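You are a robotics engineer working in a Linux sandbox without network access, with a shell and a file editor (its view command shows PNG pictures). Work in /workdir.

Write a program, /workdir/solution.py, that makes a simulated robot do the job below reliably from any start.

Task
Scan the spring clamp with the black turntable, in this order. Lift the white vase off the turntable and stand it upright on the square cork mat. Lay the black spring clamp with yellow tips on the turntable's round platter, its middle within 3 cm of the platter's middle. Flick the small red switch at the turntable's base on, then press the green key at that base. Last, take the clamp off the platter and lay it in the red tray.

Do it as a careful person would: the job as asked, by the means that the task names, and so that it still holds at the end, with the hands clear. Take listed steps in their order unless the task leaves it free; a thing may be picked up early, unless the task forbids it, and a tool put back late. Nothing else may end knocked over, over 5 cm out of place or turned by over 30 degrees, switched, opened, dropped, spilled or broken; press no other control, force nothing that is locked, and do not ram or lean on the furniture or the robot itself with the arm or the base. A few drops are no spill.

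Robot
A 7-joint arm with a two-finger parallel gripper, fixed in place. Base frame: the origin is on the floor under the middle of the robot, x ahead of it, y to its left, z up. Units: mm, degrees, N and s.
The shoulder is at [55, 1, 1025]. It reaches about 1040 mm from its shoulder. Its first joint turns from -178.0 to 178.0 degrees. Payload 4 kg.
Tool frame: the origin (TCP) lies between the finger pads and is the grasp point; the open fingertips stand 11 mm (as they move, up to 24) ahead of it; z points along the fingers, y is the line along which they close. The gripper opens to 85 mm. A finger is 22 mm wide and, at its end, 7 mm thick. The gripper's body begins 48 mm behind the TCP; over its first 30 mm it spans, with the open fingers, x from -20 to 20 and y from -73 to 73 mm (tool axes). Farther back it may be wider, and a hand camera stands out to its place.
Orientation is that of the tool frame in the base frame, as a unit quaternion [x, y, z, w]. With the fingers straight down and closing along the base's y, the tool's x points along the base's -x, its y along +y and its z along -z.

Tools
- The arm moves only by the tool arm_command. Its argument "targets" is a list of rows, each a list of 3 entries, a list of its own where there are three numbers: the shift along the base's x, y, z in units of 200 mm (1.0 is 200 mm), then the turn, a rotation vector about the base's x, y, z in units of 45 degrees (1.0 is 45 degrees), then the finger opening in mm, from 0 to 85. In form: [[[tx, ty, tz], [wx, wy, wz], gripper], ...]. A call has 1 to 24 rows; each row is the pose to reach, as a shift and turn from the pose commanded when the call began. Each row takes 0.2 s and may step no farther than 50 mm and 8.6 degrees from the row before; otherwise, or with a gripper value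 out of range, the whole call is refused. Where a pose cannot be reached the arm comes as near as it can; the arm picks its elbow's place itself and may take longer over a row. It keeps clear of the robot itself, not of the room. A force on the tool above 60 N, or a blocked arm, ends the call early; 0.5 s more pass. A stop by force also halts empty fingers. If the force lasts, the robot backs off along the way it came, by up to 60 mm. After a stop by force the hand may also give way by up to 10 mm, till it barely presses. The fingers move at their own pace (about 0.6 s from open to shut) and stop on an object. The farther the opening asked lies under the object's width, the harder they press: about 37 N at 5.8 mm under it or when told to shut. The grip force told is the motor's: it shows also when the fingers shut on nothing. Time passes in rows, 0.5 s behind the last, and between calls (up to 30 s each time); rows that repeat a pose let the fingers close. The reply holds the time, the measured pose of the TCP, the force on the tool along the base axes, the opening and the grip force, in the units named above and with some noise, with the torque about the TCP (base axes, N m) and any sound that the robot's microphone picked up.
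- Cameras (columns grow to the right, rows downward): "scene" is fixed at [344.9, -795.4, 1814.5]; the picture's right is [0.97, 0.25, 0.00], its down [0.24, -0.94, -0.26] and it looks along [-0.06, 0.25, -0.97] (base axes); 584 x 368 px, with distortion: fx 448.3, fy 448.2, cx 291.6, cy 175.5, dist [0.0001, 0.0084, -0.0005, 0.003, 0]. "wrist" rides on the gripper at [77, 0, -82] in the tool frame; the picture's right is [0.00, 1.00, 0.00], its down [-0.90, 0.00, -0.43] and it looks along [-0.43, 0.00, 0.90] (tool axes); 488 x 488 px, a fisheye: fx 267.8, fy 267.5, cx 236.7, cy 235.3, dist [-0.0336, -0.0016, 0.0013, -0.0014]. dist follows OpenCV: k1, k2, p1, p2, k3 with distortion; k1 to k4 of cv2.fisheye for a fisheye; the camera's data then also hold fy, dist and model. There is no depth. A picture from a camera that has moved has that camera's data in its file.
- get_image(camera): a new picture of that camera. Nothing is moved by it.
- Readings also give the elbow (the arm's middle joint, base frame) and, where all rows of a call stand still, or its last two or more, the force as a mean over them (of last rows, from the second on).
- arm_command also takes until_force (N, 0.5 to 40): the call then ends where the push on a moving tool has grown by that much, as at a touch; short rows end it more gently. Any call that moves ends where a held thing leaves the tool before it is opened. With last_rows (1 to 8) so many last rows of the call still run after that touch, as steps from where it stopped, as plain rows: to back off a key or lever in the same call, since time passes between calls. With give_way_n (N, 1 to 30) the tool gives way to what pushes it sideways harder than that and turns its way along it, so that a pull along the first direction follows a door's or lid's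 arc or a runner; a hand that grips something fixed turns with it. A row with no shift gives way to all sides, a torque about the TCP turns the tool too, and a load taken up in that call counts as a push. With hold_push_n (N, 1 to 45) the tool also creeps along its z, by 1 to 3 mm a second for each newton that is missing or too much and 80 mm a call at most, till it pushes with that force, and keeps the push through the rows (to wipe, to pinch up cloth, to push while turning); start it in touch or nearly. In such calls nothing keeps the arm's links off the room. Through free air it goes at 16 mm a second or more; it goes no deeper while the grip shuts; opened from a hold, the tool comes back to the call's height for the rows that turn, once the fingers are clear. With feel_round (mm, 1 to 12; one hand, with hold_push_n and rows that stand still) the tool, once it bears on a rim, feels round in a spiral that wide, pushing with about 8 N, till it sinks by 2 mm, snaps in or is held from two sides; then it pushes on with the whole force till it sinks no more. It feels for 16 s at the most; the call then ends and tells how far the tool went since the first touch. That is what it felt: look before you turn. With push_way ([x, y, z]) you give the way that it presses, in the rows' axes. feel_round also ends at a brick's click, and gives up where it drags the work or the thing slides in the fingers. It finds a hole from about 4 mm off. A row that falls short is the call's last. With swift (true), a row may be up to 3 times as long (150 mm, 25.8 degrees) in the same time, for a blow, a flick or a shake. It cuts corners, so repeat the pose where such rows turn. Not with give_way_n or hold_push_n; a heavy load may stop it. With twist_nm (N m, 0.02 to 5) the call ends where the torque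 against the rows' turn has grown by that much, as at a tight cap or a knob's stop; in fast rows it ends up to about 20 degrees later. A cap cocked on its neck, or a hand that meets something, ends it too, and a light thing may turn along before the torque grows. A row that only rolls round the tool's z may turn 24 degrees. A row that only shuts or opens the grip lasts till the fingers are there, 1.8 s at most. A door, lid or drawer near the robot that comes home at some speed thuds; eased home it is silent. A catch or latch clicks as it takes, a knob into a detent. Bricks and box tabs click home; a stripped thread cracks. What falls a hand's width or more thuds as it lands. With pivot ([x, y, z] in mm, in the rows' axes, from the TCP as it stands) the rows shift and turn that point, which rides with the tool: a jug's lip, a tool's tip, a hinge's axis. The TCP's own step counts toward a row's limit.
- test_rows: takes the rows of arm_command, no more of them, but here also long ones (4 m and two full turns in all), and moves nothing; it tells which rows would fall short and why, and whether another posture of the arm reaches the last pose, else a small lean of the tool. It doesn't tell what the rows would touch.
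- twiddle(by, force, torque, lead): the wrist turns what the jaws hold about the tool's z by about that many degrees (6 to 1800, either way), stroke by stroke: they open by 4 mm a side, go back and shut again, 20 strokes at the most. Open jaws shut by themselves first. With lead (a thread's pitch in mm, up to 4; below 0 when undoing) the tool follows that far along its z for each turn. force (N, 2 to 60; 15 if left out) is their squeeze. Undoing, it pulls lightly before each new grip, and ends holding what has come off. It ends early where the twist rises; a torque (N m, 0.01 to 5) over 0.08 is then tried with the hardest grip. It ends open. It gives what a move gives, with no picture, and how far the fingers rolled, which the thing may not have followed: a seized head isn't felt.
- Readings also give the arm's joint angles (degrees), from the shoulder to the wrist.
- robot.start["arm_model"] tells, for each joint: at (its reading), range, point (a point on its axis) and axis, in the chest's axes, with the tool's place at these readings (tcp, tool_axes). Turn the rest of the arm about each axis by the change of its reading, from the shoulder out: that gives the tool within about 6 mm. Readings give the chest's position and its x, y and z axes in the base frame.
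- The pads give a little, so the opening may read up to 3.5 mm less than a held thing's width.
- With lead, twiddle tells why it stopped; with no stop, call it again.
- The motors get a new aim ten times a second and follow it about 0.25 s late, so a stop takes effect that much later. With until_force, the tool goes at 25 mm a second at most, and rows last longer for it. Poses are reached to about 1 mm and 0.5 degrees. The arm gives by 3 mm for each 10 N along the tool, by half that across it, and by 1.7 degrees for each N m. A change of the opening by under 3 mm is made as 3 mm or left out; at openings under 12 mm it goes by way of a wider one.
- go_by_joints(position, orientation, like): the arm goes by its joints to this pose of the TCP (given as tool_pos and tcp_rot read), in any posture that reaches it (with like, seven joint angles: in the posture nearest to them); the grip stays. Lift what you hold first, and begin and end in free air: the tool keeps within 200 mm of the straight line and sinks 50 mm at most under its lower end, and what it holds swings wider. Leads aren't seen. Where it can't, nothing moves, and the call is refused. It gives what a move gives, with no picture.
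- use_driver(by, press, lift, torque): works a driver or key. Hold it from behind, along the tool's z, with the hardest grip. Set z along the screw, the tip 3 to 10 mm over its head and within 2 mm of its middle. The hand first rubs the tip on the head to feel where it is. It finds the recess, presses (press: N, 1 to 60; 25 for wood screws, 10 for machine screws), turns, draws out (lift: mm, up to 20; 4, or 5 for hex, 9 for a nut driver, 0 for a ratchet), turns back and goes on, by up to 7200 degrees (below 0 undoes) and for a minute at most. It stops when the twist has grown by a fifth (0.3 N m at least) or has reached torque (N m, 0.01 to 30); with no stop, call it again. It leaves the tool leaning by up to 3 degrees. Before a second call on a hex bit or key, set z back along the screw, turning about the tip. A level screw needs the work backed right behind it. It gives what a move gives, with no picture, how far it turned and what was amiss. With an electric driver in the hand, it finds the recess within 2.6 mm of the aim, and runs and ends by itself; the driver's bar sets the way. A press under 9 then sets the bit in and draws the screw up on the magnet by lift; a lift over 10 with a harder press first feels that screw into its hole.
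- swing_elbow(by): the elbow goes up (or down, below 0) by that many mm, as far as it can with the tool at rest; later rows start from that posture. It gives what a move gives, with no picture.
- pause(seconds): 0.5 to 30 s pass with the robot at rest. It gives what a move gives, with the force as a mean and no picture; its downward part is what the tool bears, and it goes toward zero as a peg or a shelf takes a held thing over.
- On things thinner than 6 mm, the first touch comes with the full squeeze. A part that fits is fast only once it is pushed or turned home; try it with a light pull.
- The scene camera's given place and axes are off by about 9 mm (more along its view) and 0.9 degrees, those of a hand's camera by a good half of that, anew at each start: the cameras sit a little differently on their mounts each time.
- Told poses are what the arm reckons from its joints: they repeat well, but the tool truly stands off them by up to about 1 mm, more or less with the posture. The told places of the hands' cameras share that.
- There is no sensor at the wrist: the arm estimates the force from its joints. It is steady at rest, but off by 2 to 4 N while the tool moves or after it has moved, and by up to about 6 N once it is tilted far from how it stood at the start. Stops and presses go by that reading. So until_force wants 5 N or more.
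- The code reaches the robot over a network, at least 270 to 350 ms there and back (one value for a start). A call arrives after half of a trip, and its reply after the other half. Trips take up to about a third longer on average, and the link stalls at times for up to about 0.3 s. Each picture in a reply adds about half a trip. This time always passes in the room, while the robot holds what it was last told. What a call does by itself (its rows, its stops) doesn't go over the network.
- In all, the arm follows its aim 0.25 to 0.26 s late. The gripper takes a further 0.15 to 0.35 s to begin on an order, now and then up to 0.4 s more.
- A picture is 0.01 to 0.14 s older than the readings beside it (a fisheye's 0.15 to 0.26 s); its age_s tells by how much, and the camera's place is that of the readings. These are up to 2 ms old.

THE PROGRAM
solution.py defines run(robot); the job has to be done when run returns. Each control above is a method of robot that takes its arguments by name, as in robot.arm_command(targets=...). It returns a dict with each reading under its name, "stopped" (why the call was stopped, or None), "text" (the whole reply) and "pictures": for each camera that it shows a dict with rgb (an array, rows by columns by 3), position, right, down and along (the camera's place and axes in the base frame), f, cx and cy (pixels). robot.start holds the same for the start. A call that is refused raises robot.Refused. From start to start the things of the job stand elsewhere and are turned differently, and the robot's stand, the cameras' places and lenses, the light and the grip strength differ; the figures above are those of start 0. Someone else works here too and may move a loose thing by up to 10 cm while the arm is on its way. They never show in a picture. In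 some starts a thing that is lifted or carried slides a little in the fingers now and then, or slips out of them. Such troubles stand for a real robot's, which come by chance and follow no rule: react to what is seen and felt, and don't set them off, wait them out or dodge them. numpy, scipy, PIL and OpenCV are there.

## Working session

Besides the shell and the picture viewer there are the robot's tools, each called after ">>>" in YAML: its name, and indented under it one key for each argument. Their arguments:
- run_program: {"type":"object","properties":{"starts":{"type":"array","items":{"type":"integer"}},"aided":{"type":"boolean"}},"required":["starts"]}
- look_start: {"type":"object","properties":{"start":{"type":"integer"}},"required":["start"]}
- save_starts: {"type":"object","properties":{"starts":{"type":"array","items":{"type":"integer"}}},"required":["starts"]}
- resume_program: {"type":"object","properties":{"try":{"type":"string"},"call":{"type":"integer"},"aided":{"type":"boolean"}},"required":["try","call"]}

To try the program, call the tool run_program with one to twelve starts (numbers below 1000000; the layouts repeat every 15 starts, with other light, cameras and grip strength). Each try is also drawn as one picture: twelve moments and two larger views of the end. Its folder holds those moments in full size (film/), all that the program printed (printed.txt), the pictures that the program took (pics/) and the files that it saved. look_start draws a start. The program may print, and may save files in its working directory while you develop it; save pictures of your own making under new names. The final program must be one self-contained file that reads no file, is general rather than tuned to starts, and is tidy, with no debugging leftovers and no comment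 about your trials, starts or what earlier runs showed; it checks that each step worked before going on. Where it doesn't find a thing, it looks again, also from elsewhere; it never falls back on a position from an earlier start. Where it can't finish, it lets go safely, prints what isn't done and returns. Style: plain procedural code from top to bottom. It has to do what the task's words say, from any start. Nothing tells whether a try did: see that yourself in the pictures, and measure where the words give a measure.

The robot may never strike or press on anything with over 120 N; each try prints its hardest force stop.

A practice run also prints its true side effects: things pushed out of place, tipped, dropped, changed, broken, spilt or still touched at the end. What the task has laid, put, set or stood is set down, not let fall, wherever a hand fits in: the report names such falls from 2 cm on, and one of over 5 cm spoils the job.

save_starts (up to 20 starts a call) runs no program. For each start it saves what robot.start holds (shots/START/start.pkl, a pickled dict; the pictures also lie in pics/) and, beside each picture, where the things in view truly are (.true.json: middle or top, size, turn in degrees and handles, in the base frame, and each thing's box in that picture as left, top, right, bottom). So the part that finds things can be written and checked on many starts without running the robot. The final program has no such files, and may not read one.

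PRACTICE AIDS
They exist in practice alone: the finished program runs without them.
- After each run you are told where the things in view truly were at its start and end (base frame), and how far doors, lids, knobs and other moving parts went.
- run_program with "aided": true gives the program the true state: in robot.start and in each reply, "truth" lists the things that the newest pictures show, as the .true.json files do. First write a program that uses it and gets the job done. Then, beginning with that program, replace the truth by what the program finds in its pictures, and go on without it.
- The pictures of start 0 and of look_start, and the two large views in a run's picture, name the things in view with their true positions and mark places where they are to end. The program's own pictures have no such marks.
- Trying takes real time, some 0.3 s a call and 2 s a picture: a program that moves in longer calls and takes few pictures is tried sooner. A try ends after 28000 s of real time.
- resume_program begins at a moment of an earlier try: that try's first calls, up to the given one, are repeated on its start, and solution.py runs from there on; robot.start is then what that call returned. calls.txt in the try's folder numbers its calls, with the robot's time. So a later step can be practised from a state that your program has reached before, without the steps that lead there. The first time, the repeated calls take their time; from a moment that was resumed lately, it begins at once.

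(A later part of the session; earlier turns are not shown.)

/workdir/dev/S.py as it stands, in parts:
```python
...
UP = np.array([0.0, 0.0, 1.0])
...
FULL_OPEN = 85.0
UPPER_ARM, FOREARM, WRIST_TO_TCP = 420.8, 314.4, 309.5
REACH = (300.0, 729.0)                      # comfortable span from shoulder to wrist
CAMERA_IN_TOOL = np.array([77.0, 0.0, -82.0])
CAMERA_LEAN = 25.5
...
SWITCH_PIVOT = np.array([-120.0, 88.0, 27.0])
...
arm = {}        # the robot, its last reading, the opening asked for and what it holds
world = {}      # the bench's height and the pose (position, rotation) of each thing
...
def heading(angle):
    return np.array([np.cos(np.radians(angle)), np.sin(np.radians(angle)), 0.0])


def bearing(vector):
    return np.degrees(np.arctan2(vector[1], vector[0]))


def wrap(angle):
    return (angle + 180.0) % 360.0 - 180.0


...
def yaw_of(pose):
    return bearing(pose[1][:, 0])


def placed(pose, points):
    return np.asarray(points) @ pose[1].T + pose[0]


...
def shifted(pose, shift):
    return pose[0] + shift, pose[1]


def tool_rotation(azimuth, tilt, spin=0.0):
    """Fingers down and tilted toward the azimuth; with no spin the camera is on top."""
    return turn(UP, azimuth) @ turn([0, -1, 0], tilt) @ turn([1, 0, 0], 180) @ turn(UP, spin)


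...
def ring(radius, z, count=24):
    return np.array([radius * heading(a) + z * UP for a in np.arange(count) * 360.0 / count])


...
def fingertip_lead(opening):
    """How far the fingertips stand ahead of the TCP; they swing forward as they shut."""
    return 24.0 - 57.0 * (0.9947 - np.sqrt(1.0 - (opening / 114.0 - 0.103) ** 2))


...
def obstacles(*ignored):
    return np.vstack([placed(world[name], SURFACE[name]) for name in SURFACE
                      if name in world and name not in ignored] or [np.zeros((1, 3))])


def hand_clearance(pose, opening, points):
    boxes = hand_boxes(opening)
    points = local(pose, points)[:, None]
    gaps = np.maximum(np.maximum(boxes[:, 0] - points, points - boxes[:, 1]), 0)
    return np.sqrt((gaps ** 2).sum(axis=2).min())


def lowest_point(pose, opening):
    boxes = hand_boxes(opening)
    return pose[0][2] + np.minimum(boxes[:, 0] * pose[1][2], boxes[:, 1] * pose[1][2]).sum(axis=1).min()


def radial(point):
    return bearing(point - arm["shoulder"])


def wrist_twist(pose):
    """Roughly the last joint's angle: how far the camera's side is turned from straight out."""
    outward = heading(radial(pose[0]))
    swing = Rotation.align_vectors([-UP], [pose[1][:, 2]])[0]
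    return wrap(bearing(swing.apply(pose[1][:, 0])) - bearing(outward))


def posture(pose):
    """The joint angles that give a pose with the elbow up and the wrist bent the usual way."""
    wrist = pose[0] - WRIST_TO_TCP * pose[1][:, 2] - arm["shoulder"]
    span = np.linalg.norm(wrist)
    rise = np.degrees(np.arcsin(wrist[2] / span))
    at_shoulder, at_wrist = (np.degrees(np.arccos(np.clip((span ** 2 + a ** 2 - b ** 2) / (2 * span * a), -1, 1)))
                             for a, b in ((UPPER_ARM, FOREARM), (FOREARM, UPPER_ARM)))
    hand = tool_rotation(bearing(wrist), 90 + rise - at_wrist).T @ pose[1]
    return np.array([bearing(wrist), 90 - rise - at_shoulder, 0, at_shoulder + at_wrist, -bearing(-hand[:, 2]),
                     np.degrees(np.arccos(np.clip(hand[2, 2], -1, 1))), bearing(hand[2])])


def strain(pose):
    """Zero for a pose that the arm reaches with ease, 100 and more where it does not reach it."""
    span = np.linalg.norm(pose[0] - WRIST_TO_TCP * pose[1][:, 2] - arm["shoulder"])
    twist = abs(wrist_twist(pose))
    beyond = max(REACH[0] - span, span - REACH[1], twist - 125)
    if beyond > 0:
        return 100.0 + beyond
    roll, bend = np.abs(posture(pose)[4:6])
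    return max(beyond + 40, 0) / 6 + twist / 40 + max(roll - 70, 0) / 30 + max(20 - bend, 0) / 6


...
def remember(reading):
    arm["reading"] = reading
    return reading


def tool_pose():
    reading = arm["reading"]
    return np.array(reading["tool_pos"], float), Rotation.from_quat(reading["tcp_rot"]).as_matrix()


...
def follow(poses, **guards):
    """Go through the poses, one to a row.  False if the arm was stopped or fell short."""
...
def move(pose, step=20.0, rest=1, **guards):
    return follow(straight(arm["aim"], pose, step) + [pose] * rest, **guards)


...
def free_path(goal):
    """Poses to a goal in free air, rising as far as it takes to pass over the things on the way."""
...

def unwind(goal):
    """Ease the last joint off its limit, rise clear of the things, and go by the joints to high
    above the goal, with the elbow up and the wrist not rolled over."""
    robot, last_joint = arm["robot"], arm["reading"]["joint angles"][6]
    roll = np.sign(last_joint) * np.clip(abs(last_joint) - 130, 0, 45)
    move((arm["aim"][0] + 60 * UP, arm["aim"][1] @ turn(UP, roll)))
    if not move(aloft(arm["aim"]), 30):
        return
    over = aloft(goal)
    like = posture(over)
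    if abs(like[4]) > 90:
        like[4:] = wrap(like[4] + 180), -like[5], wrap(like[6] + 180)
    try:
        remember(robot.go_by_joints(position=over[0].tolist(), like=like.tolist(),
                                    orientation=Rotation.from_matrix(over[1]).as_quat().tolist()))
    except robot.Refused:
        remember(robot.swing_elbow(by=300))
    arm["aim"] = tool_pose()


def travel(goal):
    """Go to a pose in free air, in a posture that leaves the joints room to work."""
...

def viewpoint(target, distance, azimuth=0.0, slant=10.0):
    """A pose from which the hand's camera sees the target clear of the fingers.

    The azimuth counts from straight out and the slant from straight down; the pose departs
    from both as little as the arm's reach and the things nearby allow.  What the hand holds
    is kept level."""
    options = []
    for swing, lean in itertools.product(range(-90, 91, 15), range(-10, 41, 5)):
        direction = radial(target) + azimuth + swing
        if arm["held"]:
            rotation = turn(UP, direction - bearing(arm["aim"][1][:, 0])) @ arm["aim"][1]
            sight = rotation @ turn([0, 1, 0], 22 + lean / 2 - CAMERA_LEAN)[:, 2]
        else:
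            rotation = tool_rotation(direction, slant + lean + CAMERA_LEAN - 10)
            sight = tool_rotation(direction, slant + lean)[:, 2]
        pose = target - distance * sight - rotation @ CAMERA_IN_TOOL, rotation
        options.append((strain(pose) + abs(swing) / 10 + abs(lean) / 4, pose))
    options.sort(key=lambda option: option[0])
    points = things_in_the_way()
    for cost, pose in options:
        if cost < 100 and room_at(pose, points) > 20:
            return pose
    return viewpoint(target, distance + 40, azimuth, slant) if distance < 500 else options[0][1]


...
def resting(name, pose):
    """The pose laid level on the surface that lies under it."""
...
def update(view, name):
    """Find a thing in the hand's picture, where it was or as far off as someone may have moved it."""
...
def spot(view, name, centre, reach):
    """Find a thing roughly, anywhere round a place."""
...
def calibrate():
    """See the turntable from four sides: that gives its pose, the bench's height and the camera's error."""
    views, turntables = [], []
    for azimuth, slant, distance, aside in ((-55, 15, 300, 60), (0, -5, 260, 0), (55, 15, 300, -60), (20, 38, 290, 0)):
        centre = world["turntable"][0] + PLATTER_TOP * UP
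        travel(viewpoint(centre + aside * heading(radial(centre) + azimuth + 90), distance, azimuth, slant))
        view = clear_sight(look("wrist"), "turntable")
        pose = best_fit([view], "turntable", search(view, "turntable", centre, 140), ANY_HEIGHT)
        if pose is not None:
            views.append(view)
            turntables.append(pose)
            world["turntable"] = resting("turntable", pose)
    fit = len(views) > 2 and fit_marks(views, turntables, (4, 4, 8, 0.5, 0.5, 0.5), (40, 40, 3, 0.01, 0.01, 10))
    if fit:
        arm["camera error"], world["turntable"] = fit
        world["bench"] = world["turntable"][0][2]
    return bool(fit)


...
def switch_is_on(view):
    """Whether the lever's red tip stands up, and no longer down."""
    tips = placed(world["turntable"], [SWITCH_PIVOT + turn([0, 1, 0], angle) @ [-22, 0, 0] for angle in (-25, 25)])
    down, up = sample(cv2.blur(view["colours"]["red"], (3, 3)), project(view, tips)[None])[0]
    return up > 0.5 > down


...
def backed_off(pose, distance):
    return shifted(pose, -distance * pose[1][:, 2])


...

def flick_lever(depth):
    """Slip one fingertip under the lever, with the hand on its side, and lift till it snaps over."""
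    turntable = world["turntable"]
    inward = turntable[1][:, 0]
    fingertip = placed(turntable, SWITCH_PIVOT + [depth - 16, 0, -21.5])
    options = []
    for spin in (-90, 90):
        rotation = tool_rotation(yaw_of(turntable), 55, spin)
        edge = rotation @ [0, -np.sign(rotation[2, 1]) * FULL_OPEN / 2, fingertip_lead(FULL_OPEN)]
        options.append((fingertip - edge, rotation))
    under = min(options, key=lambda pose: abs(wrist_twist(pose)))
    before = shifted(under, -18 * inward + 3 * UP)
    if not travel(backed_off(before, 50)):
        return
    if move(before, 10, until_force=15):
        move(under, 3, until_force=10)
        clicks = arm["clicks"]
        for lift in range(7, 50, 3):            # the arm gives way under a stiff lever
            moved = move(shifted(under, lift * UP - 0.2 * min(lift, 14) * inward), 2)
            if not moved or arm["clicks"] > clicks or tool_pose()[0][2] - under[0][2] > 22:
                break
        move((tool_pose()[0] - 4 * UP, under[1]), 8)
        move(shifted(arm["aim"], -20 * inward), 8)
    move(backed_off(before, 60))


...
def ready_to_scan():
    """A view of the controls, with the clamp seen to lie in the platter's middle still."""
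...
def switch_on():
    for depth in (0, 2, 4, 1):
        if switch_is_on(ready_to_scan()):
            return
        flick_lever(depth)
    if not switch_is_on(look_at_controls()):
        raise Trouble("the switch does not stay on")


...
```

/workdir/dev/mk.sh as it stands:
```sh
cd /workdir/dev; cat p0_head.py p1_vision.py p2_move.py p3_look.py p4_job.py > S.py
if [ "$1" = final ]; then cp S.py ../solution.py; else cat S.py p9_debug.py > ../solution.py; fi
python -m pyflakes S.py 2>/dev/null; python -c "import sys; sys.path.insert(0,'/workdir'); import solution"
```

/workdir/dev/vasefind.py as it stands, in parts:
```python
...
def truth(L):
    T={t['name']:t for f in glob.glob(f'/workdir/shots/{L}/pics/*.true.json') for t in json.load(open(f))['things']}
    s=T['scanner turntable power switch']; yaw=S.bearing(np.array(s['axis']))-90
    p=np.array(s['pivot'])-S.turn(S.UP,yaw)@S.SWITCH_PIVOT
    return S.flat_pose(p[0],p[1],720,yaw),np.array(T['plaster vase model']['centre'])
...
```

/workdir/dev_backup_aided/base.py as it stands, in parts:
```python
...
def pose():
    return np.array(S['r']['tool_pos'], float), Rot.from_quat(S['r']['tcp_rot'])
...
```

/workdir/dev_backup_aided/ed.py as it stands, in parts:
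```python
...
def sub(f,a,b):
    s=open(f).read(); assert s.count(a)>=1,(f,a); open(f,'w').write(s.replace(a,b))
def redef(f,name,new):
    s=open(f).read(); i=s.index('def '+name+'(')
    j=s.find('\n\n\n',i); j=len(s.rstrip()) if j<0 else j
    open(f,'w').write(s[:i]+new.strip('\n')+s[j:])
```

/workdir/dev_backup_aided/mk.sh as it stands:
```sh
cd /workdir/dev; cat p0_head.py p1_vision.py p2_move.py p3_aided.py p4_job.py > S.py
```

```bash
cd /workdir && python3 - <<'E'
import sys; sys.path.insert(0,'dev')
from ed import *
sub(L,'''            world["turntable"] = resting("turntable", pose)
    fit = len''','''            world["turntable"] = resting("turntable", pose)
        if "vase" not in world:
            spot(view, "vase", centre, 140)
    fit = len''')
sub(H,'''def wrist_twist(pose):''','''def wrist_offset(pose):
    return pose[0] - WRIST_TO_TCP * pose[1][:, 2] - arm["shoulder"]


def wrist_twist(pose):''')
sub(H,'''    wrist = pose[0] - WRIST_TO_TCP * pose[1][:, 2] - arm["shoulder"]
''','''    wrist = wrist_offset(pose)
''')
sub(H,'''    span = np.linalg.norm(pose[0] - WRIST_TO_TCP * pose[1][:, 2] - arm["shoulder"])
''','''    span = np.linalg.norm(wrist_offset(pose))
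''')
sub(M,'''def unwind(goal):
    """Ease the last joint off its limit, rise clear of the things, and go by the joints to high
    above the goal, with the elbow up and the wrist not rolled over."""''','''def unwind(goal, elbow_aside=0.0):
    """Ease the last joint off its limit, rise clear of the things, and go by the joints to high
    above the goal, with the elbow up or somewhat aside and the wrist not rolled over."""''')
sub(M,'''    like = posture(over)
''','''    like = posture(over) + elbow_aside * np.eye(7)[2]
''')
sub(M,'''def viewpoint(target''','''def brace(goal):
    """Swing the elbow out, away from where the fingers point: so the shoulder bears less of
    the arm's weight and has more left to lift with.  The hand is at the goal and ends there."""
    side = np.sign(wrap(radial(goal[0]) - bearing(goal[1][:, 2])))
    if side * arm["reading"]["joint angles"][2] < 10:
        unwind(goal, 60 * side)
        if not follow(free_path(goal)):
            return False
    drop = arm["reading"]["elbow"][2] - arm["shoulder"][2] - 40
    if drop > 15:
        remember(arm["robot"].swing_elbow(by=-float(drop)))
    arm["aim"] = tool_pose()
    return not arm["reading"]["stopped"]


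def viewpoint(target''')
redef(J,'flick_lever','''
def under_lever(depth, swing):
    """The open hand on its side with its lower fingertip under the lever, turned toward straight out by a swing."""
    turntable = world["turntable"]
    tip = placed(turntable, SWITCH_PIVOT + [-24, 0, -21.5])
    azimuth = yaw_of(turntable) + np.clip(wrap(radial(tip) - yaw_of(turntable)), -swing, swing)
    options = []
    for spin in (-90, 90):
        rotation = tool_rotation(azimuth, 55, spin)
        edge = rotation @ [0, -np.sign(rotation[2, 1]) * FULL_OPEN / 2, fingertip_lead(FULL_OPEN)]
        options.append((tip + (8 + depth) * heading(azimuth) - edge, rotation))
    return min(options, key=lambda pose: abs(wrist_twist(pose)))


def flick_lever(depth, stiff):
    """Slip one fingertip under the lever and lift till it snaps over."""
    inward = world["turntable"][1][:, 0]
    braced = stiff or np.linalg.norm(wrist_offset(under_lever(depth, 0))) > STRONG_REACH
    under = under_lever(depth, 15 if braced else 0)
    before = shifted(under, -18 * inward + 3 * UP)
    if not travel(backed_off(before, 50)) or braced and not brace(backed_off(before, 50)):
        return
    if move(before, 10, until_force=15):
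        move(under, 3, until_force=10)
        clicks = arm["clicks"]
        for lift in range(7, 37, 3):            # the arm gives way under a stiff lever
            moved = move(shifted(under, lift * UP - 0.2 * min(lift, 14) * inward), 2)
            risen = tool_pose()[0][2] - under[0][2]
            if not moved or arm["clicks"] > clicks or risen > 22 or risen < lift - 14:
                break
        move((tool_pose()[0] - 4 * UP, under[1]), 8)
        move(shifted(arm["aim"], -20 * inward), 8)
    move(backed_off(before, 60))
''')
sub(J,'''    for depth in (0, 2, 4, 1):
        if switch_is_on(ready_to_scan()):
            return
        flick_lever(depth)''','''    for attempt, depth in enumerate((0, 2, 4, 1)):
        if switch_is_on(ready_to_scan()):
            return
        flick_lever(depth, stiff=attempt > 0)''')
sub(H,'''CAMERA_IN_TOOL =''','''STRONG_REACH = 645.0                        # beyond this span the shoulder has little force to spare
CAMERA_IN_TOOL =''')
E
echo "_wrap('brace', lambda r, g: '%s %s elbow z %.0f off %s' % (r, np.round(arm['reading']['joint angles']).astype(int), arm['reading']['elbow'][2], (tool_pose()[0] - g[0]).round(1)))" > /tmp/w.txt
sed -i "/^_wrap('switch_is_on'/r /tmp/w.txt" dev/p9_debug.py
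sh dev/mk.sh && diff runs/031_start117/solution.py dev/S.py | head -150; python3 - <<'E'
import sys; sys.path.insert(0,'/workdir/dev')
from vasefind import *
S.arm['shoulder']=np.array([55,1,1025.])
for L in range(15):
    S.world.clear(); S.world.update(bench=720.,turntable=truth(L)[0]); o=[]
    for d in (0,4):
        u=S.under_lever(d,15); pts=np.vstack([S.obstacles(),S.placed(S.world['turntable'],S.ring(90,91,60))])
        o.append((round(min(S.hand_clearance(S.shifted(u,z*S.UP),85,pts) for z in (0,10,22))),round(S.lowest_point(u,85)-720,1),round(S.strain(u),1)))
    print(L,round(np.linalg.norm(S.wrist_offset(S.under_lever(0,0)))),o)
E
```

```text
16a17
> STRONG_REACH = 645.0                        # beyond this span the shoulder has little force to spare
179a181,184
> def wrist_offset(pose):
>     return pose[0] - WRIST_TO_TCP * pose[1][:, 2] - arm["shoulder"]
> 
> 
189c194
<     wrist = pose[0] - WRIST_TO_TCP * pose[1][:, 2] - arm["shoulder"]
---
>     wrist = wrist_offset(pose)
201c206
<     span = np.linalg.norm(pose[0] - WRIST_TO_TCP * pose[1][:, 2] - arm["shoulder"])
---
>     span = np.linalg.norm(wrist_offset(pose))
634c639
< def unwind(goal):
---
> def unwind(goal, elbow_aside=0.0):
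636c641
<     above the goal, with the elbow up and the wrist not rolled over."""
---
>     above the goal, with the elbow up or somewhat aside and the wrist not rolled over."""
643c648
<     like = posture(over)
---
>     like = posture(over) + elbow_aside * np.eye(7)[2]
663a669,683
> def brace(goal):
>     """Swing the elbow out, away from where the fingers point: so the shoulder bears less of
>     the arm's weight and has more left to lift with.  The hand is at the goal and ends there."""
>     side = np.sign(wrap(radial(goal[0]) - bearing(goal[1][:, 2])))
>     if side * arm["reading"]["joint angles"][2] < 10:
>         unwind(goal, 60 * side)
>         if not follow(free_path(goal)):
>             return False
>     drop = arm["reading"]["elbow"][2] - arm["shoulder"][2] - 40
>     if drop > 15:
>         remember(arm["robot"].swing_elbow(by=-float(drop)))
>     arm["aim"] = tool_pose()
>     return not arm["reading"]["stopped"]
> 
> 
879a900,901
>         if "vase" not in world:
>             spot(view, "vase", centre, 140)
1204,1205c1226,1227
< def flick_lever(depth):
<     """Slip one fingertip under the lever, with the hand on its side, and lift till it snaps over."""
---
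> def under_lever(depth, swing):
>     """The open hand on its side with its lower fingertip under the lever, turned toward straight out by a swing."""
1207,1208c1229,1230
<     inward = turntable[1][:, 0]
<     fingertip = placed(turntable, SWITCH_PIVOT + [depth - 16, 0, -21.5])
---
>     tip = placed(turntable, SWITCH_PIVOT + [-24, 0, -21.5])
>     azimuth = yaw_of(turntable) + np.clip(wrap(radial(tip) - yaw_of(turntable)), -swing, swing)
1211c1233
<         rotation = tool_rotation(yaw_of(turntable), 55, spin)
---
>         rotation = tool_rotation(azimuth, 55, spin)
1213,1214c1235,1243
<         options.append((fingertip - edge, rotation))
<     under = min(options, key=lambda pose: abs(wrist_twist(pose)))
---
>         options.append((tip + (8 + depth) * heading(azimuth) - edge, rotation))
>     return min(options, key=lambda pose: abs(wrist_twist(pose)))
> 
> 
> def flick_lever(depth, stiff):
>     """Slip one fingertip under the lever and lift till it snaps over."""
>     inward = world["turntable"][1][:, 0]
>     braced = stiff or np.linalg.norm(wrist_offset(under_lever(depth, 0))) > STRONG_REACH
>     under = under_lever(depth, 15 if braced else 0)
1216c1245
<     if not travel(backed_off(before, 50)):
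---
>     if not travel(backed_off(before, 50)) or braced and not brace(backed_off(before, 50)):
1221c1250
<         for lift in range(7, 50, 3):            # the arm gives way under a stiff lever
---
>         for lift in range(7, 37, 3):            # the arm gives way under a stiff lever
1223c1252,1253
<             if not moved or arm["clicks"] > clicks or tool_pose()[0][2] - under[0][2] > 22:
---
>             risen = tool_pose()[0][2] - under[0][2]
>             if not moved or arm["clicks"] > clicks or risen > 22 or risen < lift - 14:
1275c1305
<     for depth in (0, 2, 4, 1):
---
>     for attempt, depth in enumerate((0, 2, 4, 1)):
1278c1308
<         flick_lever(depth)
---
>         flick_lever(depth, stiff=attempt > 0)
0 633 [(16, np.float64(-0.2), np.float64(2.5)), (13, np.float64(-0.2), np.float64(2.5))]
1 668 [(16, np.float64(-0.2), np.float64(1.4)), (13, np.float64(-0.2), np.float64(1.4))]
2 633 [(16, np.float64(-0.2), np.float64(1.7)), (13, np.float64(-0.2), np.float64(1.7))]
3 703 [(16, np.float64(-0.2), np.float64(1.6)), (13, np.float64(-0.2), np.float64(1.6))]
4 628 [(16, np.float64(-0.2), np.float64(1.9)), (13, np.float64(-0.2), np.float64(1.9))]
5 704 [(16, np.float64(-0.2), np.float64(1.6)), (13, np.float64(-0.2), np.float64(1.6))]
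6 564 [(16, np.float64(-0.2), np.float64(2.7)), (13, np.float64(-0.2), np.float64(2.7))]
7 570 [(16, np.float64(-0.2), np.float64(2.0)), (13, np.float64(-0.2), np.float64(2.0))]
8 668 [(16, np.float64(-0.2), np.float64(1.4)), (13, np.float64(-0.2), np.float64(1.4))]
9 676 [(16, np.float64(-0.2), np.float64(1.2)), (13, np.float64(-0.2), np.float64(1.2))]
10 500 [(16, np.float64(-0.2), np.float64(2.9)), (13, np.float64(-0.2), np.float64(2.9))]
11 629 [(16, np.float64(-0.2), np.float64(2.4)), (13, np.float64(-0.2), np.float64(2.4))]
12 595 [(16, np.float64(-0.2), np.float64(2.2)), (13, np.float64(-0.2), np.float64(2.2))]
13 593 [(16, np.float64(-0.2), np.float64(2.4)), (13, np.float64(-0.2), np.float64(2.4))]
14 593 [(16, np.float64(-0.2), np.float64(2.4)), (13, np.float64(-0.2), np.float64(2.4))]
```

```bash
cd /workdir && sh dev/mk.sh && echo "STRONG_REACH = 0" >> solution.py && tail -3 solution.py
```

```text
        log('END cpu %.0f' % (_time.process_time() - t0))
        pickle.dump(_D['dump'], open('dump.pkl', 'wb'))
STRONG_REACH = 0
```

>>> run_program:
  starts: [123,20,23,25,22,30,119,21]
  aided: true

```text
start 123: the program ran to its end; ended at 226 s after 108 calls; force stops 0; side effects: none; picture: runs/037_start123/film.png
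truly, at the start (base frame, mm): plaster vase model middle [611.0, -593.0, 837.0], turned -157.0 degrees; cork box liner middle [193.0, -538.0, 725.0], turned -57.0 degrees; spring clamp middle [374.0, -582.0, 732.0], turned -90.0 degrees; scanner platter top [620.0, -620.0, 787.0], turned 180.0 degrees; scanner turntable power switch middle [708.0, -488.0, 742.0], turned to -0.0 degrees (shut 0.0, open 50.0); scanner turntable scan key middle [535.0, -494.0, 748.0], slid to -0.0 (shut 0.0, open 4.0); reject tray middle [327.0, -800.0, 737.0], turned 21.0 degrees
truly, at the end (base frame, mm): plaster vase model middle [194.0, -540.0, 780.0], turned -111.0 degrees; cork box liner middle [193.0, -538.0, 725.0], turned -57.0 degrees; spring clamp middle [347.0, -837.0, 736.0], turned -138.0 degrees; scanner platter top [620.0, -620.0, 787.0], turned 180.0 degrees; scanner turntable power switch middle [708.0, -488.0, 753.0], turned to 50.0 degrees (shut 0.0, open 50.0); scanner turntable scan key middle [535.0, -494.0, 748.0], slid to -0.0 (shut 0.0, open 4.0); reject tray middle [327.0, -795.0, 737.0], turned 22.0 degrees
truly, parts that move: scanner turntable power switch turns from 0 (shut) to 50 (open) degrees: -0 at the start, -0 to 50 on the way, 50 at the end; scanner turntable scan key slides from 0 (shut) to 4 (open) mm: -0 at the start, -0 to 4 on the way, -0 at the end; scanner turntable platter turns from 0 (shut) to 360 (open) degrees: 0 at the start, -0.1 to 0 on the way, 0 at the end; laser welder emergency stop slides from 0 (shut) to 8 (open) mm: 0 at the start, 0 to 0 on the way, 0 at the end
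Done: the vase stands on the mat, the clamp was scanned and lies in the tray.

start 20: the program ran to its end; ended at 236 s after 110 calls; force stops 0; side effects: none; picture: runs/037_start20/film.png
truly, at the start (base frame, mm): plaster vase model middle [630.0, 597.0, 837.0], turned 176.0 degrees; cork box liner middle [777.0, 129.0, 725.0], turned -36.0 degrees; spring clamp middle [688.0, 352.0, 732.0], turned 0.0 degrees; scanner platter top [670.0, 570.0, 787.0], turned -90.0 degrees; scanner turntable power switch middle [537.0, 658.0, 742.0], turned to -0.0 degrees (shut 0.0, open 50.0); scanner turntable scan key middle [544.0, 485.0, 748.0], slid to -0.0 (shut 0.0, open 4.0); reject tray middle [850.0, 350.0, 737.0], turned -90.0 degrees
truly, at the end (base frame, mm): plaster vase model middle [778.0, 130.0, 780.0], turned 170.0 degrees; cork box liner middle [777.0, 129.0, 725.0], turned -36.0 degrees; spring clamp middle [843.0, 357.0, 736.0], turned 74.0 degrees; scanner platter top [670.0, 570.0, 787.0], turned -89.0 degrees; scanner turntable power switch middle [537.0, 658.0, 753.0], turned to 50.0 degrees (shut 0.0, open 50.0); scanner turntable scan key middle [544.0, 485.0, 748.0], slid to -0.0 (shut 0.0, open 4.0); reject tray middle [848.0, 348.0, 737.0], turned -90.0 degrees
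truly, parts that move: scanner turntable power switch turns from 0 (shut) to 50 (open) degrees: -0 at the start, -0 to 50 on the way, 50 at the end; scanner turntable scan key slides from 0 (shut) to 4 (open) mm: -0 at the start, -0 to 4 on the way, -0 at the end; scanner turntable platter turns from 0 (shut) to 360 (open) degrees: 0 at the start, -0.5 to 1.1 on the way, 1.1 at the end; laser welder emergency stop slides from 0 (shut) to 8 (open) mm: 0 at the start, 0 to 0 on the way, 0 at the end
Done: the vase stands on the mat, the clamp was scanned and lies in the tray.

start 23: the program ran to its end; ended at 227 s after 108 calls; force stops 0; side effects: none; picture: runs/037_start23/film.png
truly, at the start (base frame, mm): plaster vase model middle [558.0, 577.0, 837.0], turned -32.0 degrees; cork box liner middle [634.0, 165.0, 725.0], turned 46.0 degrees; spring clamp middle [439.0, 339.0, 732.0], turned 0.0 degrees; scanner platter top [520.0, 570.0, 787.0], turned -90.0 degrees; scanner turntable power switch middle [387.0, 658.0, 742.0], turned to -0.0 degrees (shut 0.0, open 50.0); scanner turntable scan key middle [394.0, 485.0, 748.0], slid to -0.0 (shut 0.0, open 4.0); reject tray middle [700.0, 350.0, 737.0], turned -90.0 degrees
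truly, at the end (base frame, mm): plaster vase model middle [633.0, 165.0, 780.0], turned -41.0 degrees; cork box liner middle [634.0, 165.0, 725.0], turned 46.0 degrees; spring clamp middle [684.0, 354.0, 736.0], turned 85.0 degrees; scanner platter top [520.0, 570.0, 787.0], turned -89.0 degrees; scanner turntable power switch middle [387.0, 658.0, 753.0], turned to 50.0 degrees (shut 0.0, open 50.0); scanner turntable scan key middle [394.0, 485.0, 748.0], slid to -0.0 (shut 0.0, open 4.0); reject tray middle [700.0, 350.0, 737.0], turned -90.0 degrees
truly, parts that move: scanner turntable power switch turns from 0 (shut) to 50 (open) degrees: -0 at the start, -0 to 50 on the way, 50 at the end; scanner turntable scan key slides from 0 (shut) to 4 (open) mm: -0 at the start, -0 to 4 on the way, -0 at the end; scanner turntable platter turns from 0 (shut) to 360 (open) degrees: 0 at the start, 0 to 0.7 on the way, 0.6 at the end; laser welder emergency stop slides from 0 (shut) to 8 (open) mm: 0 at the start, 0 to 0 on the way, 0 at the end
Done: the vase stands on the mat, the clamp was scanned and lies in the tray.

start 25: the program ran to its end; ended at 235 s after 108 calls; force stops 0; side effects: none; picture: runs/037_start25/film.png
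truly, at the start (base frame, mm): plaster vase model middle [744.0, -132.0, 837.0], turned 51.0 degrees; cork box liner middle [368.0, -388.0, 725.0], turned -19.0 degrees; spring clamp middle [485.0, -244.0, 732.0], turned -45.0 degrees; scanner platter top [700.0, -106.0, 787.0], turned -135.0 degrees; scanner turntable power switch middle [668.0, 50.0, 742.0], turned to -0.0 degrees (shut 0.0, open 50.0); scanner turntable scan key middle [551.0, -77.0, 748.0], slid to -0.0 (shut 0.0, open 4.0); reject tray middle [541.0, -503.0, 737.0], turned -136.0 degrees; scanner turntable platter middle [700.0, -106.0, 782.0], turned to 0.0 degrees (shut 0.0, open 360.0); scanner turntable middle [700.0, -106.0, 747.0], turned -135.0 degrees
truly, at the end (base frame, mm): plaster vase model middle [369.0, -388.0, 780.0], turned 101.0 degrees; cork box liner middle [368.0, -388.0, 725.0], turned -19.0 degrees; spring clamp middle [520.0, -489.0, 736.0], turned 45.0 degrees; scanner platter top [701.0, -106.0, 787.0], turned -134.0 degrees; scanner turntable power switch middle [670.0, 50.0, 753.0], turned to 50.0 degrees (shut 0.0, open 50.0); scanner turntable scan key middle [552.0, -76.0, 748.0], slid to -0.0 (shut 0.0, open 4.0); reject tray middle [541.0, -504.0, 737.0], turned -136.0 degrees
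truly, parts that move: scanner turntable power switch turns from 0 (shut) to 50 (open) degrees: -0 at the start, -0 to 50 on the way, 50 at the end; scanner turntable scan key slides from 0 (shut) to 4 (open) mm: -0 at the start, -0 to 4 on the way, -0 at the end; scanner turntable platter turns from 0 (shut) to 360 (open) degrees: 0 at the start, 0 to 1.8 on the way, 1.7 at the end; laser welder emergency stop slides from 0 (shut) to 8 (open) mm: 0 at the start, 0 to 0 on the way, 0 at the end
Done: the vase stands on the mat, the clamp was scanned and lies in the tray.

start 22: the program ran to its end; ended at 77 s after 39 calls; force stops 0; side effects: scan model tipped; picture: runs/037_start22/film.png
truly, at the start (base frame, mm): plaster vase model middle [574.0, 476.0, 837.0], turned -128.0 degrees; cork box liner middle [445.0, 84.0, 725.0], turned 110.0 degrees; spring clamp middle [463.0, 220.0, 732.0], turned 0.0 degrees; scanner platter top [520.0, 470.0, 787.0], turned -90.0 degrees; scanner turntable power switch middle [387.0, 558.0, 742.0], turned to -0.0 degrees (shut 0.0, open 50.0); scanner turntable scan key middle [394.0, 385.0, 748.0], slid to -0.0 (shut 0.0, open 4.0); reject tray middle [706.0, 210.0, 737.0], turned 24.0 degrees; scanner turntable platter middle [520.0, 470.0, 782.0], turned to 0.0 degrees (shut 0.0, open 360.0); scanner turntable middle [520.0, 470.0, 747.0], turned -90.0 degrees
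truly, at the end (base frame, mm): plaster vase model middle [570.0, 207.0, 749.0], turned -175.0 degrees; cork box liner middle [445.0, 84.0, 725.0], turned 110.0 degrees; spring clamp middle [461.0, 219.0, 732.0], turned -2.0 degrees; scanner platter top [520.0, 470.0, 787.0], turned -70.0 degrees; scanner turntable power switch middle [387.0, 558.0, 742.0], turned to -0.0 degrees (shut 0.0, open 50.0); scanner turntable scan key middle [394.0, 385.0, 748.0], slid to -0.0 (shut 0.0, open 4.0); reject tray middle [710.0, 209.0, 737.0], turned 23.0 degrees; scanner turntable platter middle [520.0, 470.0, 782.0], turned to 20.4 degrees (shut 0.0, open 360.0); scanner turntable middle [520.0, 470.0, 747.0], turned -90.0 degrees
truly, parts that move: scanner turntable power switch turns from 0 (shut) to 50 (open) degrees: -0 at the start, -0 to -0 on the way, -0 at the end; scanner turntable scan key slides from 0 (shut) to 4 (open) mm: -0 at the start, -0 to -0 on the way, -0 at the end; scanner turntable platter turns from 0 (shut) to 360 (open) degrees: 0 at the start, -0.1 to 20.4 on the way, 20.4 at the end; laser welder emergency stop slides from 0 (shut) to 8 (open) mm: 0 at the start, 0 to 0 on the way, 0 at the end
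Stopped: the hand finds no way to grasp the vase.  Not done: standing the vase on the mat; laying the clamp on the platter; flicking the switch on; pressing the key; laying the clamp in the tray; checking that the vase still stands on the mat.

start 30: the program ran to its end; ended at 238 s after 112 calls; force stops 0; side effects: none; picture: runs/037_start30/film.png
truly, at the start (base frame, mm): plaster vase model middle [526.0, -714.0, 837.0], turned 50.0 degrees; cork box liner middle [196.0, -596.0, 725.0], turned 82.0 degrees; spring clamp middle [325.0, -656.0, 732.0], turned -90.0 degrees; scanner platter top [520.0, -670.0, 787.0], turned 180.0 degrees; scanner turntable power switch middle [608.0, -538.0, 742.0], turned to -0.0 degrees (shut 0.0, open 50.0); scanner turntable scan key middle [435.0, -544.0, 748.0], slid to -0.0 (shut 0.0, open 4.0); reject tray middle [109.0, -852.0, 737.0], turned 28.0 degrees; scanner turntable platter middle [520.0, -670.0, 782.0], turned to 0.0 degrees (shut 0.0, open 360.0)
truly, at the end (base frame, mm): plaster vase model middle [184.0, -589.0, 780.0], turned 77.0 degrees; cork box liner middle [196.0, -596.0, 725.0], turned 82.0 degrees; spring clamp middle [130.0, -883.0, 736.0], turned -134.0 degrees; scanner platter top [520.0, -671.0, 787.0], turned -177.0 degrees; scanner turntable power switch middle [609.0, -538.0, 753.0], turned to 50.0 degrees (shut 0.0, open 50.0); scanner turntable scan key middle [436.0, -544.0, 748.0], slid to -0.0 (shut 0.0, open 4.0); reject tray middle [110.0, -850.0, 737.0], turned 28.0 degrees
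truly, parts that move: scanner turntable power switch turns from 0 (shut) to 50 (open) degrees: -0 at the start, -0 to 50 on the way, 50 at the end; scanner turntable scan key slides from 0 (shut) to 4 (open) mm: -0 at the start, -0 to 4 on the way, -0 at the end; scanner turntable platter turns from 0 (shut) to 360 (open) degrees: 0 at the start, 0 to 3.1 on the way, 3.1 at the end; laser welder emergency stop slides from 0 (shut) to 8 (open) mm: 0 at the start, 0 to 0 on the way, 0 at the end
Done: the vase stands on the mat, the clamp was scanned and lies in the tray.

start 119: the program ran to its end; ended at 335 s after 170 calls; force stops 0; side effects: none; picture: runs/037_start119/film.png
truly, at the start (base frame, mm): plaster vase model middle [559.0, -605.0, 837.0], turned -77.0 degrees; cork box liner middle [102.0, -470.0, 725.0], turned -111.0 degrees; spring clamp middle [220.0, -568.0, 732.0], turned -90.0 degrees; scanner platter top [520.0, -570.0, 787.0], turned 180.0 degrees; scanner turntable power switch middle [608.0, -438.0, 742.0], turned to -0.0 degrees (shut 0.0, open 50.0); scanner turntable scan key middle [435.0, -444.0, 748.0], slid to -0.0 (shut 0.0, open 4.0); reject tray middle [300.0, -750.0, 737.0], turned 180.0 degrees
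truly, at the end (base frame, mm): plaster vase model middle [109.0, -464.0, 780.0], turned 123.0 degrees; cork box liner middle [102.0, -471.0, 725.0], turned -111.0 degrees; spring clamp middle [302.0, -728.0, 736.0], turned -2.0 degrees; scanner platter top [520.0, -570.0, 787.0], turned 78.0 degrees; scanner turntable power switch middle [609.0, -438.0, 753.0], turned to 50.0 degrees (shut 0.0, open 50.0); scanner turntable scan key middle [436.0, -444.0, 748.0], slid to -0.0 (shut 0.0, open 4.0); reject tray middle [300.0, -750.0, 737.0], turned 180.0 degrees
truly, parts that move: scanner turntable power switch turns from 0 (shut) to 50 (open) degrees: -0 at the start, -0 to 50 on the way, 50 at the end; scanner turntable scan key slides from 0 (shut) to 4 (open) mm: -0 at the start, -0 to 4 on the way, -0 at the end; scanner turntable platter turns from 0 (shut) to 360 (open) degrees: 0 at the start, -106.6 to 2.2 on the way, -101.4 at the end; laser welder emergency stop slides from 0 (shut) to 8 (open) mm: 0 at the start, 0 to 0 on the way, 0 at the end
Done: the vase stands on the mat, the clamp was scanned and lies in the tray.

start 21: the program ran to its end; ended at 217 s after 105 calls; force stops 0; side effects: none; picture: runs/037_start21/film.png
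truly, at the start (base frame, mm): plaster vase model middle [805.0, -141.0, 837.0], turned 150.0 degrees; cork box liner middle [533.0, -516.0, 725.0], turned 39.0 degrees; spring clamp middle [595.0, -179.0, 732.0], turned -45.0 degrees; scanner platter top [771.0, -106.0, 787.0], turned -135.0 degrees; scanner turntable power switch middle [739.0, 50.0, 742.0], turned to -0.0 degrees (shut 0.0, open 50.0); scanner turntable scan key middle [622.0, -77.0, 748.0], slid to -0.0 (shut 0.0, open 4.0); reject tray middle [705.0, -416.0, 737.0], turned 21.0 degrees; scanner turntable platter middle [771.0, -106.0, 782.0], turned to 0.0 degrees (shut 0.0, open 360.0); scanner turntable middle [771.0, -106.0, 747.0], turned -135.0 degrees
truly, at the end (base frame, mm): plaster vase model middle [534.0, -516.0, 780.0], turned 91.0 degrees; cork box liner middle [533.0, -516.0, 725.0], turned 39.0 degrees; spring clamp middle [704.0, -400.0, 736.0], turned 16.0 degrees; scanner platter top [772.0, -106.0, 787.0], turned -135.0 degrees; scanner turntable power switch middle [741.0, 50.0, 753.0], turned to 50.0 degrees (shut 0.0, open 50.0); scanner turntable scan key middle [623.0, -76.0, 748.0], slid to -0.0 (shut 0.0, open 4.0); reject tray middle [705.0, -416.0, 737.0], turned 21.0 degrees
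truly, parts that move: scanner turntable power switch turns from 0 (shut) to 50 (open) degrees: -0 at the start, -0 to 50 on the way, 50 at the end; scanner turntable scan key slides from 0 (shut) to 4 (open) mm: -0 at the start, -0 to 4 on the way, -0 at the end; scanner turntable platter turns from 0 (shut) to 360 (open) degrees: 0 at the start, -0.6 to 0.1 on the way, 0.1 at the end; laser welder emergency stop slides from 0 (shut) to 8 (open) mm: 0 at the start, 0 to 0 on the way, 0 at the end
Done: the vase stands on the mat, the clamp was scanned and lies in the tray.
```

```bash
cd /workdir && sh dev/mk.sh final; for f in runs/037*/log.txt; do echo "== $f"; grep -m3 'spot vase' $f | cut -c1-120; awk '/switch_is_on False/{p=1} p{print} /push_key/{exit}' $f | grep -v -e ' pic ' -e 'update clamp' | cut -c1-130; done
```

```text
== runs/037_start119/log.txt
   0.0  spot vase NOTFOUND none
  25.0   spot vase ok [ 557.8 -600.   787. ] yaw -23 tilt 0 ERR [-1.2  5.   0. ] 0.0 tt 0
 173.1  switch_is_on False
 177.8  travel ok [ 602. -393.  798.] [14 71 55 96 16  4  0] elbow z 1160
 177.8   POSTURE swing_elbow [ 21.  84.  75.  97. -82.  20.  86.]
 182.4  brace True [ 21  84  75  97 -82  20  86] elbow z 1065 off [-0.1 -1.  -0.2]
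 188.0  move [ 613.2 -449.3  767.5] [ 0.6 -0.1  1.5]
 189.8  move [ 612.7 -446.6  771. ] [ 1.5  2.  -8. ]
 191.3  move [ 613.3 -445.5  775.5] [-0.7  4.6 -8.1]
 192.8  move [ 613.4 -444.7  778.3] [ 0.3  2.9 -6.8]
 192.8   heard click
 194.4  move [ 613.4 -446.7  783.4] [ 1.  -0.3 -0.1]
 208.8   POSTURE go_by_joints [ -14.   31.    1.   87.   58.   61. -104.]
 219.0  travel ok [ 539. -365.  820.] [ -10   52    7   97   74   45 -137] elbow z 1284
 219.0  update turntable ok q[0.77 0.74] [ 519.9 -570.3  720.1] yaw -90 tilt 0 ERR [-0.1  0.7  0.1] 0.2 tt 0
 219.0  switch_is_on True
 228.8    POSTURE go_by_joints [ -20.   20.    1.  105.   62.   54. -108.]
 234.0   travel ok [ 435. -376.  780.] [ -15   52    7  116   98   42 -165] elbow z 1283
 239.9   move [ 435.2 -415.4  755.2] [ 2.1   1.82 -0.6 ]
 241.4   move [ 435.3 -416.9  755.2] [-0.42  3.01 -0.25]
 241.4    heard click
 242.8   move [ 435.6 -418.   755.3] [ 1.75  3.58 -1.9 ]
 244.3   move [ 435.7 -419.   755.3] [ 1.32  4.03 -1.29]
 245.8   move [ 435.7 -419.1  755.3] [ 0.43  6.79 -0.33]
 247.3   move [ 435.8 -419.2  755.3] [-0.31  8.62  0.24]
 250.9  push_key True
== runs/037_start123/log.txt
   0.0  spot vase ok [ 605.6 -602.9  787. ] yaw -16 tilt 0 ERR [-5.4 -9.9  0. ] 0.0 tt 0
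 107.9  switch_is_on False
 112.5  travel ok [ 706. -444.  799.] [ -6  69  29  68  50  28 -16] elbow z 1173
 112.5   POSTURE swing_elbow [  8.  83.  69.  68. -36.  25.  43.]
 116.8  brace True [  8  83  69  68 -36  25  43] elbow z 1071 off [-0.1 -0.2 -0.5]
 122.3  move [ 716.5 -500.   767.3] [-1.6  3.9  2. ]
 124.2  move [ 716.  -499.3  770.3] [ 3.1  3.  -8.3]
 125.6  move [ 716.4 -497.4  774.4] [ 0.6  4.7 -8.2]
 127.1  move [ 716.4 -496.6  778.4] [-0.5  5.6 -7.4]
 127.1   heard click
 128.5  move [ 716.2 -498.8  784.5] [-0.6  0.7 -1.2]
 142.8   POSTURE go_by_joints [-16.  46.   2.  58.  52.  68. -90.]
 151.0  travel ok [ 642. -416.  821.] [ -14   62    7   69   59   50 -114] elbow z 1223
 151.0  update turntable ok q[0.77 0.89] [ 621.3 -622.7  720.7] yaw -90 tilt 0 ERR [ 1.3 -2.7  0.7] 0.4 tt 0
 151.0  switch_is_on True
 156.0   travel ok [ 538. -428.  781.] [ -12   58   16   92   72   35 -135] elbow z 1244
 161.8   move [ 537.7 -466.6  754.7] [-0.23  1.24  0.98]
 161.8    heard click
 163.2   move [ 537.9 -467.9  754.8] [-0.83  1.58  0.68]
 164.7   move [ 538.1 -469.   755. ] [-0.65  2.68  0.01]
 166.1   move [ 538.  -469.1  755. ] [-0.77  5.07  0.84]
 167.6   move [ 538.1 -469.2  755. ] [-1.95  7.5   1.21]
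 169.0   move [ 538.1 -469.3  755. ] [-2.57 10.23  2.19]
 172.5  push_key True
== runs/037_start20/log.txt
   0.0  spot vase ok [627.2 585.8 787. ] yaw 12 tilt 0 ERR [ -2.8 -11.2   0. ] 0.0 tt 0
 116.0  switch_is_on False
 120.7  travel ok [493. 655. 798.] [ 97  79  60  66 -15  24  26] elbow z 1096
 120.7   POSTURE swing_elbow [ 99.  83.  69.  67. -33.  27.  38.]
 122.7  brace True [ 99  83  69  67 -33  27  38] elbow z 1069 off [-0.1 -0.3 -0.2]
 128.2  move [549.8 665.6 767. ] [ 0.2  2.  -0.9]
 130.1  move [548.2 664.8 771.2] [-1.7  1.2 -6.9]
 131.6  move [547.  664.8 774. ] [-2.2  2.5 -6.9]
 133.1  move [546.1 664.7 777.6] [-2.9  2.5 -6.8]
 133.1   heard click
 134.6  move [548.2 665.2 783. ] [ 1.1  2.1 -2.3]
 149.5   POSTURE go_by_joints [ 75.  48.   1.  56.  51.  70. -90.]
 157.6  travel ok [465. 592. 819.] [  77   63    6   67   59   53 -114] elbow z 1216
 157.6  update turntable ok q[0.77 0.92] [670.7 570.  719.8] yaw -1 tilt 0 ERR [ 0.7 -0.  -0.2] 0.6 tt 0
 157.6  switch_is_on True
 162.8   travel ok [476. 487. 781.] [  79   59   15   91   70   37 -133] elbow z 1243
 168.9   move [515.  487.3 754. ] [-0.96  1.84 -2.39]
 170.4   move [516.3 487.2 754.1] [-2.01  2.05 -2.09]
 170.4    heard click
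 171.9   move [517.3 487.2 753.8] [-1.96  3.13 -1.44]
 173.4   move [518.1 487.1 754. ] [-1.9   4.23 -1.86]
 174.9   move [518.7 487.3 754.1] [-3.01  3.51 -2.21]
 176.4   move [518.8 487.4 754.1] [-5.4   2.2  -1.36]
 177.9   move [519.  487.4 754.1] [-8.52  1.22 -0.39]
 181.8  push_key True
== runs/037_start21/log.txt
   0.0  spot vase ok [ 813.5 -153.2  787. ] yaw -1 tilt 0 ERR [  8.5 -12.2   0. ] 0.0 tt 0
 110.7  switch_is_on False
 115.7  travel ok [705.  77. 797.] [ 59  70  57 102  20  -2  -3] elbow z 1161
 115.7   POSTURE swing_elbow [ 66.  83.  74. 103.  80. -19. -73.]
 119.5  brace True [ 66  83  74 103  80 -19 -73] elbow z 1071 off [ 0.6 -0.   0.4]
 124.9  move [751.6  43.9 765.1] [-4.   2.9  1.6]
 126.8  move [750.5  44.1 770. ] [-4.4  3.2 -5.9]
 128.2  move [750.8  44.6 771.8] [ -5.7   3.8 -10.7]
 129.6  move [750.1  46.8 777.7] [-5.6  3.6 -7.3]
 131.1  move [750.2  47.2 780. ] [-7.   3.4 -7.5]
 131.1   heard click
 132.7  move [750.4  45.  784.2] [-0.6 -0.2  1.6]
 143.6  travel ok [640.  50. 819.] [  58   60   49  104   31   17 -107] elbow z 1233
 143.6  update turntable ok q[0.78 0.58] [ 771.5 -108.1  718.2] yaw -46 tilt 0 ERR [-0.5 -2.1 -1.8] 0.5 tt 0
 143.6  switch_is_on True
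 149.6   travel ok [575. -29. 778.] [  60   68   58  121   30   -7 -110] elbow z 1176
 155.9   move [602.5 -56.7 752.5] [-4.93 -0.49  0.39]
 157.4   move [603.7 -57.8 752.4] [-4.85  0.64  0.31]
 157.4    heard click
 158.8   move [604.5 -58.7 752.7] [-5.01  1.67  0.76]
 160.2   move [605.  -59.1 752.4] [-5.73  2.53  1.27]
 161.7   move [605.5 -59.6 752.4] [-7.42  3.6   1.96]
 163.2   move [605.6 -59.8 752.4] [-9.92  4.76  2.47]
 164.6   move [605.7 -59.9 752.4] [-13.31   7.53   3.33]
 168.3  push_key True
== runs/037_start22/log.txt
   0.0  spot vase ok [568.6 462.  787. ] yaw -24 tilt 0 ERR [ -5.4 -14.    0. ] 0.0 tt 0
== runs/037_start23/log.txt
   0.0  spot vase ok [554.  579.2 787. ] yaw -2 tilt 0 ERR [-4.   2.2  0. ] 0.0 tt 0
 116.1  switch_is_on False
 120.7  travel ok [342. 653. 797.] [ 99  66  24  75  54  40 -29] elbow z 1195
 120.7   POSTURE swing_elbow [ 59.  85. -69.  72. 128.  98. -28.]
 124.9  brace True [ 59  85 -69  72 128  98 -28] elbow z 1066 off [0.5 0.  0.2]
 130.5  move [398.4 663.5 766.6] [-1.8 -0.3  1.4]
 132.4  move [396.5 662.9 770.3] [-0.4 -1.5 -5.4]
 133.8  move [395.1 663.2 773.4] [-1.6 -2.4 -6.3]
 135.3  move [394.3 663.1 776.7] [-1.8 -2.2 -4.8]
 135.3   heard click
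 136.8  move [395.4 663.9 782. ] [-1.4  0.7 -0.3]
 151.3   POSTURE go_by_joints [  89.   44.    0.   64.   52.   78. -102.]
 157.0  travel ok [314. 590. 818.] [  91   60    5   74   56   60 -125] elbow z 1235
 157.0  update turntable ok q[0.77 0.76] [519.7 569.6 718.9] yaw -0 tilt 0 ERR [-0.3 -0.4 -1.1] 0.1 tt 0
 157.0  switch_is_on True
 162.1   travel ok [325. 485. 780.] [  93   56   10   98   66   47 -144] elbow z 1260
 168.4   move [364.9 484.9 753.1] [-1.06  0.15 -2.06]
 170.0   move [365.6 485.2 753.4] [-1.19 -0.32 -1.88]
 170.0    heard click
 171.6   move [367.5 485.1 753.6] [-1.99 -0.24 -1.48]
 173.0   move [368.7 485.2 753.5] [-3.19 -0.46 -1.53]
 174.4   move [368.8 485.2 753.5] [-4.71 -1.   -1.22]
 175.9   move [368.9 485.1 753.6] [-6.8  -0.73 -0.72]
 179.4  push_key True
== runs/037_start25/log.txt
   0.0  spot vase ok [ 749.7 -153.   787. ] yaw -34 tilt 0 ERR [  5.7 -21.    0. ] 0.0 tt 0
 133.1  switch_is_on False
 137.7  travel ok [634.  80. 798.] [ 74  84  76 115  68 -21 -64] elbow z 1065
 137.7  brace True [ 74  84  76 115  68 -21 -64] elbow z 1065 off [1.  0.4 0.4]
 143.5  move [680.7  45.5 767.1] [1.4 1.2 2.5]
 145.5  move [678.8  46.8 770.2] [-1.5 -0.5 -7.7]
 146.9  move [678.4  48.2 773.8] [-2.7  1.4 -7.6]
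 148.4  move [678.2  49.  777.4] [-1.8  1.2 -6.9]
 148.4   heard click
 150.0  move [678.8  47.4 782. ] [ 0.5 -0.4  0.2]
 160.3  travel ok [568.  54. 819.] [  67   58   52  116   36   13 -116] elbow z 1242
 160.3  update turntable ok q[0.77 0.71] [ 700.7 -106.5  719.5] yaw -46 tilt 0 ERR [-0.3 -0.5 -0.5] 0.6 tt 0
 160.3  switch_is_on True
 165.4   travel ok [504. -28. 780.] [  69   72   63  134   32  -15 -118] elbow z 1148
 171.7   move [531.4 -54.7 754.5] [ 0.41  1.5  -0.05]
 173.2   move [532.6 -56.2 754.3] [-1.1   1.81  0.03]
 173.2    heard click
 174.7   move [533.5 -56.9 754.4] [-1.9   2.14  0.11]
 176.1   move [534.2 -57.7 754.3] [-2.43  2.83  0.16]
 177.6   move [534.5 -58.1 754.3] [-4.08  4.87  0.82]
 179.1   move [534.6 -58.1 754.3] [-6.32  6.18  2.74]
 182.6  push_key True
== runs/037_start30/log.txt
   0.0  spot vase ok [ 532.  -708.2  787. ] yaw -1 tilt 0 ERR [6.  5.8 0. ] 0.0 tt 0
 106.4  switch_is_on False
 111.0  travel ok [ 604. -491.  798.] [  0  70  50  87  44   4 -19] elbow z 1166
 111.0   POSTURE swing_elbow [  5.  77.  64.  88. -82.  10.  98.]
 116.6  brace True [  5  77  64  88 -82  10  98] elbow z 1115 off [-0.8  0.4  0. ]
 122.1  move [ 616.  -548.4  766.9] [-0.1  2.8  0.1]
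 124.0  move [ 615.  -547.1  769.4] [-2.6  2.2 -8.7]
 125.6  move [ 615.7 -545.8  773.7] [-1.4  4.1 -9.6]
 127.0  move [ 615.8 -544.9  777.1] [-1.8  5.3 -9.6]
 127.0   heard click
 129.2  move [ 614.8 -546.2  781.2] [-3.   0.4 -0.9]
 144.5   POSTURE go_by_joints [-24.  36.   2.  79.  56.  55. -95.]
 153.3  travel ok [ 541. -464.  819.] [ -18   55   13   89   71   38 -127] elbow z 1264
 153.3  update turntable ok q[0.81 0.96] [ 521.4 -671.1  719.6] yaw -90 tilt 0 ERR [ 1.4 -0.1 -0.4] 0.4 tt 0
 153.3  switch_is_on True
 163.0    POSTURE go_by_joints [-30.  26.   3.  96.  61.  46. -98.]
 167.9   travel ok [ 438. -476.  779.] [ -25   54   12  106  103   34 -158] elbow z 1271
 173.6   move [ 437.6 -515.1  755.3] [-0.95  4.21 -0.9 ]
 175.1   move [ 437.6 -516.3  755.2] [-0.34  4.48 -0.81]
 175.1    heard click
 176.5   move [ 437.6 -518.1  755.5] [-0.01  5.07 -0.74]
 178.0   move [ 437.7 -519.   755.4] [-0.31  5.37 -0.27]
 179.5   move [ 437.7 -519.1  755.4] [-0.95  7.84  0.72]
 180.9   move [ 437.7 -519.2  755.4] [-1.48  9.6   1.31]
 184.4  push_key True
```

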